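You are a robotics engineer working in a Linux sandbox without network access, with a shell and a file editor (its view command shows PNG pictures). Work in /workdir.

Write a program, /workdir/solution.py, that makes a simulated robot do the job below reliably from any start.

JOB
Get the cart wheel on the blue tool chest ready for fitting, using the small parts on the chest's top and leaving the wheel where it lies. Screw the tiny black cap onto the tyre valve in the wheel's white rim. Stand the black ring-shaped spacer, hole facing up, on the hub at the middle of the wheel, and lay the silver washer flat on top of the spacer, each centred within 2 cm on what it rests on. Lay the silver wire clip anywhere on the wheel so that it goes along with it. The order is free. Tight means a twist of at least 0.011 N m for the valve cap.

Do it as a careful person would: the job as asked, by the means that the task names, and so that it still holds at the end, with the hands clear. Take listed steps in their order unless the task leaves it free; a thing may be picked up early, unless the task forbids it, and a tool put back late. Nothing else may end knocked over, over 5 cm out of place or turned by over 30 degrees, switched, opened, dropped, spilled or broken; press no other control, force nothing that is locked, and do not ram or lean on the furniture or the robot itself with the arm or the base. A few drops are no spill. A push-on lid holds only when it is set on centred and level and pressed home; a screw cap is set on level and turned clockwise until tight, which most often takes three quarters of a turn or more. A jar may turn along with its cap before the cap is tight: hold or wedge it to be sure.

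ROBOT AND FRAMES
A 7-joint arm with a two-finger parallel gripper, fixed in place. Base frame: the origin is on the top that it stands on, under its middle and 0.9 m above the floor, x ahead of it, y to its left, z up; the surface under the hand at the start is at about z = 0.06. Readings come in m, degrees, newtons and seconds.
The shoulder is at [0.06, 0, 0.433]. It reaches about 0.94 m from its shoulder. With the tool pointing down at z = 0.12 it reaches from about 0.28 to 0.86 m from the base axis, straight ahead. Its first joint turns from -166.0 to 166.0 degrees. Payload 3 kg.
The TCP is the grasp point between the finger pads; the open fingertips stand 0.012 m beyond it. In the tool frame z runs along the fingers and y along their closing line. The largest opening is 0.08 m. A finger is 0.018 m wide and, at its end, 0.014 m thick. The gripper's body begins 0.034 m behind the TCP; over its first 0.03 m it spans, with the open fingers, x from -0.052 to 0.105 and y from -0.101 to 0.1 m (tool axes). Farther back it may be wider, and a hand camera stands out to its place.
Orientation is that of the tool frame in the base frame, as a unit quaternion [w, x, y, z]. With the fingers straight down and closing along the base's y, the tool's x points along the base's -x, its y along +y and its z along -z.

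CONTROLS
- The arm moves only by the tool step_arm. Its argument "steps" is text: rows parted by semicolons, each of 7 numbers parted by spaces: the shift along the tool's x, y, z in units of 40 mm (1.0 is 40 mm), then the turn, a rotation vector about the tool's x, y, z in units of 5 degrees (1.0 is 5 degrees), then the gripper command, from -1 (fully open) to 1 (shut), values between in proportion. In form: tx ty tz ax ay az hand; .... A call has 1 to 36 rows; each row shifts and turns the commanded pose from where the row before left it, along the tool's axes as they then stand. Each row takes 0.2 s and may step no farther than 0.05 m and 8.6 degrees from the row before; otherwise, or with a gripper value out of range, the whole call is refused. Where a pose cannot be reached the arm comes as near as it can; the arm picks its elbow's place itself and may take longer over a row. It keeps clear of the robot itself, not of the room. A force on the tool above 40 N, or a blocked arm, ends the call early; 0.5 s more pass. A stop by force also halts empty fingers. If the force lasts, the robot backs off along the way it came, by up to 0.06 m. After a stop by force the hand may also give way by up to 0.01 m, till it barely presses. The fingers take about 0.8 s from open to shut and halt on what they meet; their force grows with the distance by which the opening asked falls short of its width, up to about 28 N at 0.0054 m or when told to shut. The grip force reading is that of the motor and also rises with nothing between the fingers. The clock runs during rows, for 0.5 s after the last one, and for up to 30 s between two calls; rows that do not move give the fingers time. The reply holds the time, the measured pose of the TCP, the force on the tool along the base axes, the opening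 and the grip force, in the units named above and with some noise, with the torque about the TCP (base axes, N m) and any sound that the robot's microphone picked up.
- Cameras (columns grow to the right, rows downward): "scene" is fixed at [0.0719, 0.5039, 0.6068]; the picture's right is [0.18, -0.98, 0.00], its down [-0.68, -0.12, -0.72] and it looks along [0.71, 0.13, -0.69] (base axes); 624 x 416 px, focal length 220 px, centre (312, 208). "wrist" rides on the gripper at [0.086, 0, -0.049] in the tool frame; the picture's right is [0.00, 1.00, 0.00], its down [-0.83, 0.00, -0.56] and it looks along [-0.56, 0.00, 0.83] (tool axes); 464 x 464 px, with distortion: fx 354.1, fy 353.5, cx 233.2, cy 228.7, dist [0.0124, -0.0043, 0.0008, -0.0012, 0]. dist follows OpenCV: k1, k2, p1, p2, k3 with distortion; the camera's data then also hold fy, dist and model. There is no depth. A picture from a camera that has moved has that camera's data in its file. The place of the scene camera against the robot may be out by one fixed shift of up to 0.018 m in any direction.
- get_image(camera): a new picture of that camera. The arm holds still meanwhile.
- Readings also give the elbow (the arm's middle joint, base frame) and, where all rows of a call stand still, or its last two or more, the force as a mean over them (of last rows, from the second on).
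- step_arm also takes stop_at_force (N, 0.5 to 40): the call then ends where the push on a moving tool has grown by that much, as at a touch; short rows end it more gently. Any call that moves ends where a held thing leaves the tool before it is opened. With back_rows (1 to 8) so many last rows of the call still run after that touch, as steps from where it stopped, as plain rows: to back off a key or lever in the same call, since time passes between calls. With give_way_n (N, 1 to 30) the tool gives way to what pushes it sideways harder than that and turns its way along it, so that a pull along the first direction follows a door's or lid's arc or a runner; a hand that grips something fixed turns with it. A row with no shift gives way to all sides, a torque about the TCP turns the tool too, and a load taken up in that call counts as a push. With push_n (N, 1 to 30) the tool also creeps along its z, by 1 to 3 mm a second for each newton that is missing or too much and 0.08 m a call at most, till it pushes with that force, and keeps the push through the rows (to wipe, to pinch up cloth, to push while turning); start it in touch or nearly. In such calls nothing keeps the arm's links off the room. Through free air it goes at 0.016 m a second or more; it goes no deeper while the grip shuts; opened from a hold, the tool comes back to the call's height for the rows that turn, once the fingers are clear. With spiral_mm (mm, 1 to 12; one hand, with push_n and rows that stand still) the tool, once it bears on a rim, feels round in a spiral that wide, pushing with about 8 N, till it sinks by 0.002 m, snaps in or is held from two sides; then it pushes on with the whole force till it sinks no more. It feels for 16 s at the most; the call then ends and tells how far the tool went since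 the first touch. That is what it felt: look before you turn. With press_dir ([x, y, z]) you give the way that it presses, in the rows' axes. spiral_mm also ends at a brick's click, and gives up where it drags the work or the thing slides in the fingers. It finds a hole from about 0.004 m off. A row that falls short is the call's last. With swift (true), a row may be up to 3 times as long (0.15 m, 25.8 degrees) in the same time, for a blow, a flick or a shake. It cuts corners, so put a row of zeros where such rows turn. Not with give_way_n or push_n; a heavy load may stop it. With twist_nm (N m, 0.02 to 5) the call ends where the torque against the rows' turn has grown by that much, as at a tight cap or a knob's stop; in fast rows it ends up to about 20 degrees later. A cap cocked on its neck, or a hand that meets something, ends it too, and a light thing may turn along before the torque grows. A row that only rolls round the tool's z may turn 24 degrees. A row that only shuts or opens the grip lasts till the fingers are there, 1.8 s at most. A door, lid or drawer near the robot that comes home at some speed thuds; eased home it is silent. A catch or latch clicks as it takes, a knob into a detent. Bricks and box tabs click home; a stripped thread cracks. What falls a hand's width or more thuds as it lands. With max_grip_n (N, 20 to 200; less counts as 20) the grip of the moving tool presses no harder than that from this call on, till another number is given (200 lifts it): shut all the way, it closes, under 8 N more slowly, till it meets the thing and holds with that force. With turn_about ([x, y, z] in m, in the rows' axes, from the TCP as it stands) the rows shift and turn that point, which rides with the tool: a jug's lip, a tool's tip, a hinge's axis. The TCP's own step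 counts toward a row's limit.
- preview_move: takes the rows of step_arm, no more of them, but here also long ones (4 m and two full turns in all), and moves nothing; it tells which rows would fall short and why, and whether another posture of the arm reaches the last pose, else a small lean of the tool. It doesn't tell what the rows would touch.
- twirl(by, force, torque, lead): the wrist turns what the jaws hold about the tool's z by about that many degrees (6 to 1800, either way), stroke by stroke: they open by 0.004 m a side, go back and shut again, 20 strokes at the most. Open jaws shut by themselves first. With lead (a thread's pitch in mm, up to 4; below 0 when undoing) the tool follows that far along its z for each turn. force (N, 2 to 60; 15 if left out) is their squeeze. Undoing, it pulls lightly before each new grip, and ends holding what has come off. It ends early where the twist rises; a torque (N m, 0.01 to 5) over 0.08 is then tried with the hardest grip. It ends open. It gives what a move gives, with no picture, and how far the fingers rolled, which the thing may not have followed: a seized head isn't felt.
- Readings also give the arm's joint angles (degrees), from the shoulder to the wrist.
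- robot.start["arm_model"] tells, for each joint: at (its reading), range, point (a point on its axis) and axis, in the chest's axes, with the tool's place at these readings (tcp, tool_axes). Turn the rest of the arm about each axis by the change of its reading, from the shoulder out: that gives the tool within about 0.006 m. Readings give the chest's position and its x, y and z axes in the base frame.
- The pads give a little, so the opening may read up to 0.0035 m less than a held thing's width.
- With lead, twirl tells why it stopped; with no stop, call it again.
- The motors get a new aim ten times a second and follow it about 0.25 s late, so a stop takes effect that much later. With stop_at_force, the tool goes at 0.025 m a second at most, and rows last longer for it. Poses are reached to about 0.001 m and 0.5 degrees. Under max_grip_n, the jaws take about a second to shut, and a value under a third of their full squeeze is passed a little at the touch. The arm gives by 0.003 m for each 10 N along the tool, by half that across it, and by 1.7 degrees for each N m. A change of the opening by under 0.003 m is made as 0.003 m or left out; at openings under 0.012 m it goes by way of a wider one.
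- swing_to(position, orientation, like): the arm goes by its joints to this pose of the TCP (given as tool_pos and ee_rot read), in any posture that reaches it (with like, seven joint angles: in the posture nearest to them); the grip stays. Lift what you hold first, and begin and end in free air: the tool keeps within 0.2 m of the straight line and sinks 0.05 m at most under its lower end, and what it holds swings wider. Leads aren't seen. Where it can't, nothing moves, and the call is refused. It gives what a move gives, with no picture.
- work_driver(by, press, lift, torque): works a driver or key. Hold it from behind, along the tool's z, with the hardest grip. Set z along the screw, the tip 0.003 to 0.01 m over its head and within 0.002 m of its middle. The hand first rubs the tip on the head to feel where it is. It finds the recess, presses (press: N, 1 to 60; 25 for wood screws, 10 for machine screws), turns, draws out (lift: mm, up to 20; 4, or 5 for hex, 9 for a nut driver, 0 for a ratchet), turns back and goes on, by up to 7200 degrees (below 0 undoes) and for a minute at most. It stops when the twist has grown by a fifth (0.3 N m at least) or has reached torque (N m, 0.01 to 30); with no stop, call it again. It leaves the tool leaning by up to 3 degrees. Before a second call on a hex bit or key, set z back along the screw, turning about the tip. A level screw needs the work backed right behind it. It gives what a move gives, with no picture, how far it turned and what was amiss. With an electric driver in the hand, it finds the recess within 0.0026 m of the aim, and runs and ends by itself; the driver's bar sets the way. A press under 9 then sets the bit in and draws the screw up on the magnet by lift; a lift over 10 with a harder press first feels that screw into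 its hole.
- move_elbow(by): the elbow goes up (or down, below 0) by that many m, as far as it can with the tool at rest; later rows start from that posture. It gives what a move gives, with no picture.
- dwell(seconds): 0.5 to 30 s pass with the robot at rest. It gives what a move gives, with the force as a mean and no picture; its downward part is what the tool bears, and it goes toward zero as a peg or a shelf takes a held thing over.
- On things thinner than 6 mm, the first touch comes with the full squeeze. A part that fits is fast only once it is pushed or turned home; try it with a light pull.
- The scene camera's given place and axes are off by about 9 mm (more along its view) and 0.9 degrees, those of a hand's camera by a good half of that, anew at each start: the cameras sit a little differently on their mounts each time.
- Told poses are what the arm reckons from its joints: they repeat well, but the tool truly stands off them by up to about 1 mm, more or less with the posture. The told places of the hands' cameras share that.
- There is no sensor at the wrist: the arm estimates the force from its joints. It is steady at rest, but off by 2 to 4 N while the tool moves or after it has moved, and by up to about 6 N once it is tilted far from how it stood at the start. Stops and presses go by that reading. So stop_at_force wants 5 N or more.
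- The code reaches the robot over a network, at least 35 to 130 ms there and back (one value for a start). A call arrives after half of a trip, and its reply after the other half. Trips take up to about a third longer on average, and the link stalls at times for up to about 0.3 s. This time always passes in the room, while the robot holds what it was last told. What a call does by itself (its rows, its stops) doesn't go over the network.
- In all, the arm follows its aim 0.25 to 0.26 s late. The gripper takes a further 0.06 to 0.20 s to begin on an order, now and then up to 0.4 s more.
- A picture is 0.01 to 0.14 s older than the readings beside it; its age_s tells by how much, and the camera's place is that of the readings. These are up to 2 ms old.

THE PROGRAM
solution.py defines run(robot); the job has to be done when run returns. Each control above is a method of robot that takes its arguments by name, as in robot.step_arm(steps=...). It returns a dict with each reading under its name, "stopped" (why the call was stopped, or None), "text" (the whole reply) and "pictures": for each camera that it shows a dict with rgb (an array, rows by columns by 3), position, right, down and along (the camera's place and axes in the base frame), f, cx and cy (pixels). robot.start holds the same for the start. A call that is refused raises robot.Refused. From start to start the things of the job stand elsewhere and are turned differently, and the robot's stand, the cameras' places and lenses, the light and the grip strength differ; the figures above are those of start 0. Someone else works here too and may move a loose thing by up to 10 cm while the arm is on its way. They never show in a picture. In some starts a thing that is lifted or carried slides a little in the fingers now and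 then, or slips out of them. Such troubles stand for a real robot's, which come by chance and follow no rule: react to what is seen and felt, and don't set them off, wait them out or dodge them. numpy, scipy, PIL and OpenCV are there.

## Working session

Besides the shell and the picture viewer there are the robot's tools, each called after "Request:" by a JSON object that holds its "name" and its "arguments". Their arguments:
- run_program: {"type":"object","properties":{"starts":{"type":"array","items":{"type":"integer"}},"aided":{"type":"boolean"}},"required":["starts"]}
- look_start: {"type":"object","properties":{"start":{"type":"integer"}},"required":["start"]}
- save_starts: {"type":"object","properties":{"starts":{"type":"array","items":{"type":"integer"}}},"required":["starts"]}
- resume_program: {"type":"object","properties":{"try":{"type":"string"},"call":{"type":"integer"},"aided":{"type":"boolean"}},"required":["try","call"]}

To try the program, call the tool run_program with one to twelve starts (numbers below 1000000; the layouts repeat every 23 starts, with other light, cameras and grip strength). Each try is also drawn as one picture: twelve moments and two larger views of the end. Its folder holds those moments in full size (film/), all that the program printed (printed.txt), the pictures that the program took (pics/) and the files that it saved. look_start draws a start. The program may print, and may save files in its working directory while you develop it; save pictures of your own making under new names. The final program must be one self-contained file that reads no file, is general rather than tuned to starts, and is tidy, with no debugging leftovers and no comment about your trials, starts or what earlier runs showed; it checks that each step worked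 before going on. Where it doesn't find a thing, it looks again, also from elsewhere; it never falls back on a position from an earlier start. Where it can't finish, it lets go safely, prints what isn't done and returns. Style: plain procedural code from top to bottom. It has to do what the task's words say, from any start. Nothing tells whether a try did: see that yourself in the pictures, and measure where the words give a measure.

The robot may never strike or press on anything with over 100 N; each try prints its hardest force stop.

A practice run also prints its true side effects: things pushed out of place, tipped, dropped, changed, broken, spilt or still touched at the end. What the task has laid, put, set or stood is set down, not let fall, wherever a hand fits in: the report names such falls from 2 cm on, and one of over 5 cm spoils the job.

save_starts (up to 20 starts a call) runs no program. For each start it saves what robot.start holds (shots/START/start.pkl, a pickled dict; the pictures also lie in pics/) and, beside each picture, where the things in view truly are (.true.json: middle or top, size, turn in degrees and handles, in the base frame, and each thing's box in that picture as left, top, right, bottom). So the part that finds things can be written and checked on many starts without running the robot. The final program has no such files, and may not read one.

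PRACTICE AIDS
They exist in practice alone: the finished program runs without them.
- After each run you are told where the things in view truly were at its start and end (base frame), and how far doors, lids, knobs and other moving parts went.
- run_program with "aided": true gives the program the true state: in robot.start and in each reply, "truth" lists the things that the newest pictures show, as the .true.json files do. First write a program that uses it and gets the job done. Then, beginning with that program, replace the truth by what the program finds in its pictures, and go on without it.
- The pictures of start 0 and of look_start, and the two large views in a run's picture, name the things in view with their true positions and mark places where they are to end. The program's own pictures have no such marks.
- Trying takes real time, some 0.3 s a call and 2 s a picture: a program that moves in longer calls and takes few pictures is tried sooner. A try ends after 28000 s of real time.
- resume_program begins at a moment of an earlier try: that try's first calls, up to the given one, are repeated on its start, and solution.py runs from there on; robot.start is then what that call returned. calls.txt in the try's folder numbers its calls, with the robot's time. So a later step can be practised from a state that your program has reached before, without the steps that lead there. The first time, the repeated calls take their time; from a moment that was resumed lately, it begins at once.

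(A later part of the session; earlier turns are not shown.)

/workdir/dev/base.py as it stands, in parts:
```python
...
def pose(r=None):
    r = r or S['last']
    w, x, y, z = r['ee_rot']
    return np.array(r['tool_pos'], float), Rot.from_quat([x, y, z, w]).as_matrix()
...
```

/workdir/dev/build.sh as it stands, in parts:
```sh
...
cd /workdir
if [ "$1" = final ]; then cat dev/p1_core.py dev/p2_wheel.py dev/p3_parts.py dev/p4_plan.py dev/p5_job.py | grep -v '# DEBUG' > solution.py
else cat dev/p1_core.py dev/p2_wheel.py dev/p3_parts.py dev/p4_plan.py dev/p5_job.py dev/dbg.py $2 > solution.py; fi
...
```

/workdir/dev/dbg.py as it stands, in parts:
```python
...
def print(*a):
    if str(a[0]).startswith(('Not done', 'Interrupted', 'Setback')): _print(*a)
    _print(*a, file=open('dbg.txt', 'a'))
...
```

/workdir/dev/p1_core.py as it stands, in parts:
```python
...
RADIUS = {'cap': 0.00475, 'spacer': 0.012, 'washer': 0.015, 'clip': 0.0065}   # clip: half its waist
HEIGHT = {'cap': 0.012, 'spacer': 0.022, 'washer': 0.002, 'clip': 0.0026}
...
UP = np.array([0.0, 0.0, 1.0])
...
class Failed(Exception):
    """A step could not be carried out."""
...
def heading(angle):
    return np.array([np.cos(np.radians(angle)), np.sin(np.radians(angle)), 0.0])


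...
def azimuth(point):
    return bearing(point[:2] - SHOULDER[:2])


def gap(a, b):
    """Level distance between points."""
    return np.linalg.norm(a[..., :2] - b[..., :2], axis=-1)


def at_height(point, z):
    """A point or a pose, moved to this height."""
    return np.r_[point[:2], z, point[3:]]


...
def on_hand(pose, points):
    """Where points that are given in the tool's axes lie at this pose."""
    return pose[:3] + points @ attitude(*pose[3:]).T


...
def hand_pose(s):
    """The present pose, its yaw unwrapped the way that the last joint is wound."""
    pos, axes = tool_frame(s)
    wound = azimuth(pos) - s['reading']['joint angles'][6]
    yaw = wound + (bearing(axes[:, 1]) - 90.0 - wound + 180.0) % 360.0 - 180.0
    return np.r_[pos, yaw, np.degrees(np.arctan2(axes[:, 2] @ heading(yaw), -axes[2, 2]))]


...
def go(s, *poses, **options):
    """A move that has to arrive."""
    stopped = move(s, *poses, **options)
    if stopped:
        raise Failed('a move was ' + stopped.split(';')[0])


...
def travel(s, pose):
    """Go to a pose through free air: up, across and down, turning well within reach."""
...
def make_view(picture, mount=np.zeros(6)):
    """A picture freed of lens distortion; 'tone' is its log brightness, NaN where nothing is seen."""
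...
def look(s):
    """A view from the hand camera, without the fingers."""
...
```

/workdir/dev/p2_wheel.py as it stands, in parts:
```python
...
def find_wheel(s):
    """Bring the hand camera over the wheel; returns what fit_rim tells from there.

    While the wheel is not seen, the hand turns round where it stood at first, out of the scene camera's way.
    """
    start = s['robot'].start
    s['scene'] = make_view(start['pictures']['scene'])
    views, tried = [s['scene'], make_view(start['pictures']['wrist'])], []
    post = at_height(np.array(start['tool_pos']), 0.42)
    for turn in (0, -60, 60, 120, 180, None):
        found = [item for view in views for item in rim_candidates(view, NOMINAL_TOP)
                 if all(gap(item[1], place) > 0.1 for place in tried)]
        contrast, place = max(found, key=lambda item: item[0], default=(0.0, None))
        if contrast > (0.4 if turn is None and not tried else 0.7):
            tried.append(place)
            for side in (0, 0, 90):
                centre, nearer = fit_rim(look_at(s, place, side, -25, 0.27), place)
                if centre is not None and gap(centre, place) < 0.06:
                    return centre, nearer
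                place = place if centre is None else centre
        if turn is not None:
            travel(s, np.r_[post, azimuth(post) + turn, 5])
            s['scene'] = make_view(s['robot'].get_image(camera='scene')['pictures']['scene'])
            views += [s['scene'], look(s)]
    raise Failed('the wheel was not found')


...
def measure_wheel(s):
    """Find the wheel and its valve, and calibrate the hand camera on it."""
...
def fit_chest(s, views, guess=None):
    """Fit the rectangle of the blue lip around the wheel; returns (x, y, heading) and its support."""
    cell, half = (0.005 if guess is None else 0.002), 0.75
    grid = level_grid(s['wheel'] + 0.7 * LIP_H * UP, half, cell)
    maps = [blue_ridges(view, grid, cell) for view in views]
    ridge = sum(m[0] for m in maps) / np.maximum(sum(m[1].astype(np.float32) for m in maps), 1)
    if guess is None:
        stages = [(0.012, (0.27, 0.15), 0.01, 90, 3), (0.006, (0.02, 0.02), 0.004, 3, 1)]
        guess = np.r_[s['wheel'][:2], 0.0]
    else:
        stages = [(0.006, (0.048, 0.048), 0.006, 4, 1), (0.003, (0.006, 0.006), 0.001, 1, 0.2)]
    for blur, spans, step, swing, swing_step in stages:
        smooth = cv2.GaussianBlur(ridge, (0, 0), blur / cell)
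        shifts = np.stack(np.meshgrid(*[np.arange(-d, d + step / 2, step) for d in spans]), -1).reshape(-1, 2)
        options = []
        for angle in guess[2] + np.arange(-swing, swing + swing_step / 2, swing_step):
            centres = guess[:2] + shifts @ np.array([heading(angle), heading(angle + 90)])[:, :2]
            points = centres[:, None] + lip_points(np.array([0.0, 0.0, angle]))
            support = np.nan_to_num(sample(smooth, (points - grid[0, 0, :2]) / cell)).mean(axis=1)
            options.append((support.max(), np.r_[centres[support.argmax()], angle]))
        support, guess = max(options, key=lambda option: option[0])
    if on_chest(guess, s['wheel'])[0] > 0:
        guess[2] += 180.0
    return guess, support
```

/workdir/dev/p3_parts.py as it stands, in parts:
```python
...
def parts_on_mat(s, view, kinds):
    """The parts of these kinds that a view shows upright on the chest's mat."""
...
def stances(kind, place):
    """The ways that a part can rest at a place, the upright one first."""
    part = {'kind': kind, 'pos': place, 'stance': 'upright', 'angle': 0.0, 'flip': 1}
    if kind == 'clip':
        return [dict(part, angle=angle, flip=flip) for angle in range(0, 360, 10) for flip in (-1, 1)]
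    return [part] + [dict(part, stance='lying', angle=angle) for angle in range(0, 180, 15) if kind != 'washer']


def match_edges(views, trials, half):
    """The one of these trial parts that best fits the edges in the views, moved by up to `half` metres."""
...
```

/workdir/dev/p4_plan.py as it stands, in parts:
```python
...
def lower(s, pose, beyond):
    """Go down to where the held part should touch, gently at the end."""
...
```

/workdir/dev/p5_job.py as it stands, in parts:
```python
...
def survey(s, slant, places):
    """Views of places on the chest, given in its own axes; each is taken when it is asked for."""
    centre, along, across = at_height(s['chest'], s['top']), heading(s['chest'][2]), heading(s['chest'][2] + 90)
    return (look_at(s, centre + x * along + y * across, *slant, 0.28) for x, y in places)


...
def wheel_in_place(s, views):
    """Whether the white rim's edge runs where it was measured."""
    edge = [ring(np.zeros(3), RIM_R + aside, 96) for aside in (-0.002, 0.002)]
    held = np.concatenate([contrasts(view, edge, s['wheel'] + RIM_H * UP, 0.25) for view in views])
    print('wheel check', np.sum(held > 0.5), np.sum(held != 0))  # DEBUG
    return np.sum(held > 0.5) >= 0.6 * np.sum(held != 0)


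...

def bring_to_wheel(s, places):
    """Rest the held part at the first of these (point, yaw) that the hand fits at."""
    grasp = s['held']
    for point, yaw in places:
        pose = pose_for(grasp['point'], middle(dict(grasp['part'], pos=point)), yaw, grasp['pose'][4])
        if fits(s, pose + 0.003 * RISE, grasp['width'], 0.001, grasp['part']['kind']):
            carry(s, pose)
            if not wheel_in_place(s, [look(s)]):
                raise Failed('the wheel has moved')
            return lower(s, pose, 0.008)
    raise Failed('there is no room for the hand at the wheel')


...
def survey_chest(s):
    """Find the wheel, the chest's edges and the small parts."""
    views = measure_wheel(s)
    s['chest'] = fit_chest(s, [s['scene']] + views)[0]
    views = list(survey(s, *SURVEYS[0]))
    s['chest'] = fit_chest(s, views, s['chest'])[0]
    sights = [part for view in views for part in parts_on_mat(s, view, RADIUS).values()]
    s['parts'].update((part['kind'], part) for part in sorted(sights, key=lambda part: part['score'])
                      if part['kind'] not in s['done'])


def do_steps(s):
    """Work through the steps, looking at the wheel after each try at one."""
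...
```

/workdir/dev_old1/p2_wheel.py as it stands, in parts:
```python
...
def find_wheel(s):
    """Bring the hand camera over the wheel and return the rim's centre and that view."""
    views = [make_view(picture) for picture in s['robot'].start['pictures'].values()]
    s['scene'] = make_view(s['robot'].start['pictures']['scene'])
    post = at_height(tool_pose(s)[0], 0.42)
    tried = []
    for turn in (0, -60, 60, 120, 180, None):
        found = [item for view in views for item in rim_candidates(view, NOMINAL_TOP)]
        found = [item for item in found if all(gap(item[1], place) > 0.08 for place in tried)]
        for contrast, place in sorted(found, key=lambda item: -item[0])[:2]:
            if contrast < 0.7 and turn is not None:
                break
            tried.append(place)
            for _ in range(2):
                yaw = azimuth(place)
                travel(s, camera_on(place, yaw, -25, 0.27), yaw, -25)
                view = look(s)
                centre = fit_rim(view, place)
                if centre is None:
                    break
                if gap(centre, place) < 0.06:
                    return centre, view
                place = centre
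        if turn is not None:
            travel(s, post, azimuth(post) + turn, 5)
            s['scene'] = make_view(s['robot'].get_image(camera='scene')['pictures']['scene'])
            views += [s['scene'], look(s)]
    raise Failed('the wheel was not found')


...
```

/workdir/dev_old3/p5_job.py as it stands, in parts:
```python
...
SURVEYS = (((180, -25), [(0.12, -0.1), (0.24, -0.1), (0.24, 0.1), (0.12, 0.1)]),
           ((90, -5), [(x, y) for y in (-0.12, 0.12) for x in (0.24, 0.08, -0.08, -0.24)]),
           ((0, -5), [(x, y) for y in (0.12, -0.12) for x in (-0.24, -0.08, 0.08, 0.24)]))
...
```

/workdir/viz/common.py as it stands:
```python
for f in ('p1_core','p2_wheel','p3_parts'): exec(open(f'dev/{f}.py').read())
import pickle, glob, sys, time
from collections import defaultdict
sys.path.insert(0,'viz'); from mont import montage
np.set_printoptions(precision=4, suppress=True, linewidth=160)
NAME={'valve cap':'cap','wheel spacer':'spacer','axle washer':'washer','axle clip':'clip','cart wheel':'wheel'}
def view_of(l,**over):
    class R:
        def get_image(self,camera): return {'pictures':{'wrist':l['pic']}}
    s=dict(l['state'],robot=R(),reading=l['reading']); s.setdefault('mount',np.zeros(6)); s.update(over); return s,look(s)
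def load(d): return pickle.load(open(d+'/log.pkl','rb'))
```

```bash
cd /workdir && python - <<'EOF'
p=open('dev/p2_wheel.py').read()
p=p.replace('''    s['scene'] = make_view(start['pictures']['scene'])
    views, tried = [s['scene'], make_view(start['pictures']['wrist'])], []
''','''    views, tried = [make_view(picture) for picture in start['pictures'].values()], []
''')
p=p.replace('''            s['scene'] = make_view(s['robot'].get_image(camera='scene')['pictures']['scene'])
            views += [s['scene'], look(s)]
''','''            views += [make_view(s['robot'].get_image(camera='scene')['pictures']['scene']), look(s)]
''')
p=p.replace('''returns (x, y, heading) and its support."""''','''returns its x, y and heading."""''')
p=p.replace('''        support, guess = max(options, key=lambda option: option[0])
''','''        guess = max(options, key=lambda option: option[0])[1]
''').replace("    return guess, support\n","    return guess\n")
open('dev/p2_wheel.py','w').write(p)

p=open('dev/p5_job.py').read()
old=p[p.index("    views = measure_wheel(s)\n    s['chest']"):p.index("    s['parts'].update((part['kind'], part)")]
new='''    views = measure_wheel(s)
    for turn in (30, -30):
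        travel(s, np.r_[s['wheel'] + 0.33 * UP, azimuth(s['wheel']) + turn, 0.0])
        views.append(look(s))
    s['chest'] = fit_chest(s, views)
    close = list(survey(s, *SURVEYS[0]))
    print('chest', s['chest'])  # DEBUG
    s['chest'] = fit_chest(s, close, fit_chest(s, views + close))
    sights = [part for view in close for part in parts_on_mat(s, view, RADIUS).values()]
'''
p=p.replace(old,new)
old='''            if not wheel_in_place(s, [look(s)]):
                raise Failed('the wheel has moved')
            return lower(s, pose, 0.008)
'''
new='''            view = look(s)
            if not wheel_in_place(s, [view]):
                raise Failed('the wheel has moved')
            if grasp['part']['kind'] == 'washer':
                pose[:2] -= slid_in_hand(s, view)
                go(s, at_height(pose, hand_pose(s)[2]))
            return lower(s, pose, 0.008)
'''
assert old in p
p=p.replace(old,new)
p=p.replace('''def bring_to_wheel(s, places):''','''def slid_in_hand(s, view):
    """How far the held washer is seen to lie, in x and y, from where it was gripped."""
    expected = on_hand(hand_pose(s), s['held']['point']) - HEIGHT['washer'] / 2 * UP
    washer = match_edges([view], stances('washer', expected), 0.012)
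    print('slid', washer['pos'] - expected, washer['score'])  # DEBUG
    return (washer['pos'] - expected)[:2] * (washer['score'] > 0.25)


def bring_to_wheel(s, places):''')
open('dev/p5_job.py','w').write(p)
EOF
cat > /tmp/q.py <<'EOF'
exec(open('viz/common.py').read())
E=[]
for d in sorted(glob.glob('runs/02[46]_*')+glob.glob('runs/03[125]_*')):
    for l in load(d):
        h=l['state'].get('held')
        if l['tag']=='bring_to_wheel' and h and h['part']['kind']=='washer':
            T=[t for t in l['truth'] if t['name']=='axle washer']
            if not T: continue
            s,v=view_of(l); want=on_hand(hand_pose(s),h['point'])-.001*UP
            f=match_edges([v],stances('washer',want),.012); c=np.array(T[0]['centre']); y=heading(hand_pose(s)[3])
            E.append(np.r_[1000*(c-want)@y,1000*(c[2]-want[2]-.001),1000*(f['pos']-c)@y,1000*gap(c,f['pos']),f['score'],hand_pose(s)[4]])
E=np.array(E); print(E[np.argsort(E[:,5])].round(2)); print(E.mean(0))
EOF
python /tmp/q.py
```

```text
[[ -2.03   0.82   0.03   0.27   0.38 -29.69]
 [ -0.04   0.06   0.74   0.74   0.39 -22.08]
 [ -1.17   0.56   0.47   1.34   0.38 -21.91]
 [ -6.23  -0.08   0.22   0.6    0.36 -12.43]
 [ -0.84   0.77   1.38   1.71   0.38  -9.88]
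 [  1.81   0.76   1.01   1.1    0.34  -9.8 ]
 [ -6.06   0.13   2.12   2.16   0.39  -8.06]
 [  0.01   0.1    1.21   1.48   0.36  -3.92]
 [ -1.2    0.6    0.7    0.74   0.34  -0.12]
 [  0.59  -0.2   -0.04   0.06   0.36  -0.11]
 [ -0.97  -0.     1.98   1.98   0.32  -0.11]
 [  0.58   0.6    1.88   1.97   0.34  -0.11]
 [ -0.66   0.6    0.85   1.35   0.37  -0.09]
 [ -2.81  -0.5    1.74   1.79   0.34  -0.08]
 [  1.18   1.2    1.05   1.3    0.35  -0.04]
 [  0.5    0.4    1.25   1.57   0.37   0.  ]
 [ -1.13   0.7    1.32   1.36   0.36   0.  ]
 [  0.02   0.8    1.23   1.24   0.37   0.  ]
 [  0.66   0.5    0.05   0.36   0.34   0.  ]
 [ -1.52   0.     2.33   2.38   0.32   0.  ]
 [ -0.21   0.6    0.32   1.     0.37   0.  ]
 [ -7.65   0.4    0.36   0.38   0.34   0.  ]
 [ -1.03   0.3    1.89   1.89   0.36   0.  ]
 [ -0.36  -0.1    1.42   1.42   0.36   0.03]
 [ -0.85   0.3    0.97   0.99   0.33   0.03]
 [ -0.36   0.5    1.43   1.44   0.34   0.1 ]
 [ -0.73   0.1    1.26   1.67   0.32   0.11]
 [ -0.51  -0.5    1.05   1.09   0.35   0.11]
 [ -0.33   0.6    1.27   1.42   0.34   0.18]
 [ -0.62   0.4    1.67   1.78   0.35   0.26]
 [ -0.26   0.5    0.1    0.2    0.35   0.3 ]
 [  3.27  -0.4    1.46   1.48   0.37   3.78]
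 [  4.79   0.47   1.51   1.52   0.3    5.9 ]
 [  3.55   0.43   1.54   1.58   0.35   8.06]
 [  5.55   0.39   2.87   3.06   0.39  11.88]
 [  1.58   0.6    1.38   1.97   0.35  12.07]
 [  1.78  -0.08   2.17   2.25   0.31  19.83]
 [  1.8    0.33   0.87   0.87   0.41  20.08]
 [  6.03  -0.17   2.68   2.82   0.39  20.17]]
[-0.0982  0.3203  1.224   1.3931  0.3546 -0.3985]
```

```bash
cd /workdir && ls dev viz && cat dev/build.sh && wc -l dev/p*.py
```

```text
dev:
base.py
build.sh
c1.py
cam.py
dbg.py
e1.py
e2.py
e3.py
e4.py
e5.py
e6.py
e7.py
e8.py
mkstate.py
p1_core.py
p2_wheel.py
p3_new.py
p3_parts.py
p4_plan.py
p5_job.py
x1.py
x2.py
x3.py
x4.py
x5.py
x6.py
x7.py
x8.py
x9.py

viz:
ba1.py
common.py
crop.py
fa.py
fix13.npy
groups.pkl
groups.py
jj.py
lg.sh
m.png
m1.png
m2.png
mont.py
pick.py
scenes0.png
scenes1.png
sheet.py
states.pkl
ta.py
tb.py
tc.py
td.py
te.py
tf.py
tg.py
th.py
ti.py
tj.py
tk.py
tk2.py
tn.py
to.py
to2.pkl
to2.py
tp.py
tq.py
ts.py
tw.py
z1.py
#!/bin/sh
# build.sh dbg|final
cd /workdir
if [ "$1" = final ]; then cat dev/p1_core.py dev/p2_wheel.py dev/p3_parts.py dev/p4_plan.py dev/p5_job.py | grep -v '# DEBUG' > solution.py
else cat dev/p1_core.py dev/p2_wheel.py dev/p3_parts.py dev/p4_plan.py dev/p5_job.py dev/dbg.py $2 > solution.py; fi
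python -m py_compile solution.py && rm -rf __pycache__ && wc -l solution.py
  356 dev/p1_core.py
  171 dev/p2_wheel.py
   81 dev/p3_new.py
  277 dev/p3_parts.py
  296 dev/p4_plan.py
  322 dev/p5_job.py
 1503 total
```

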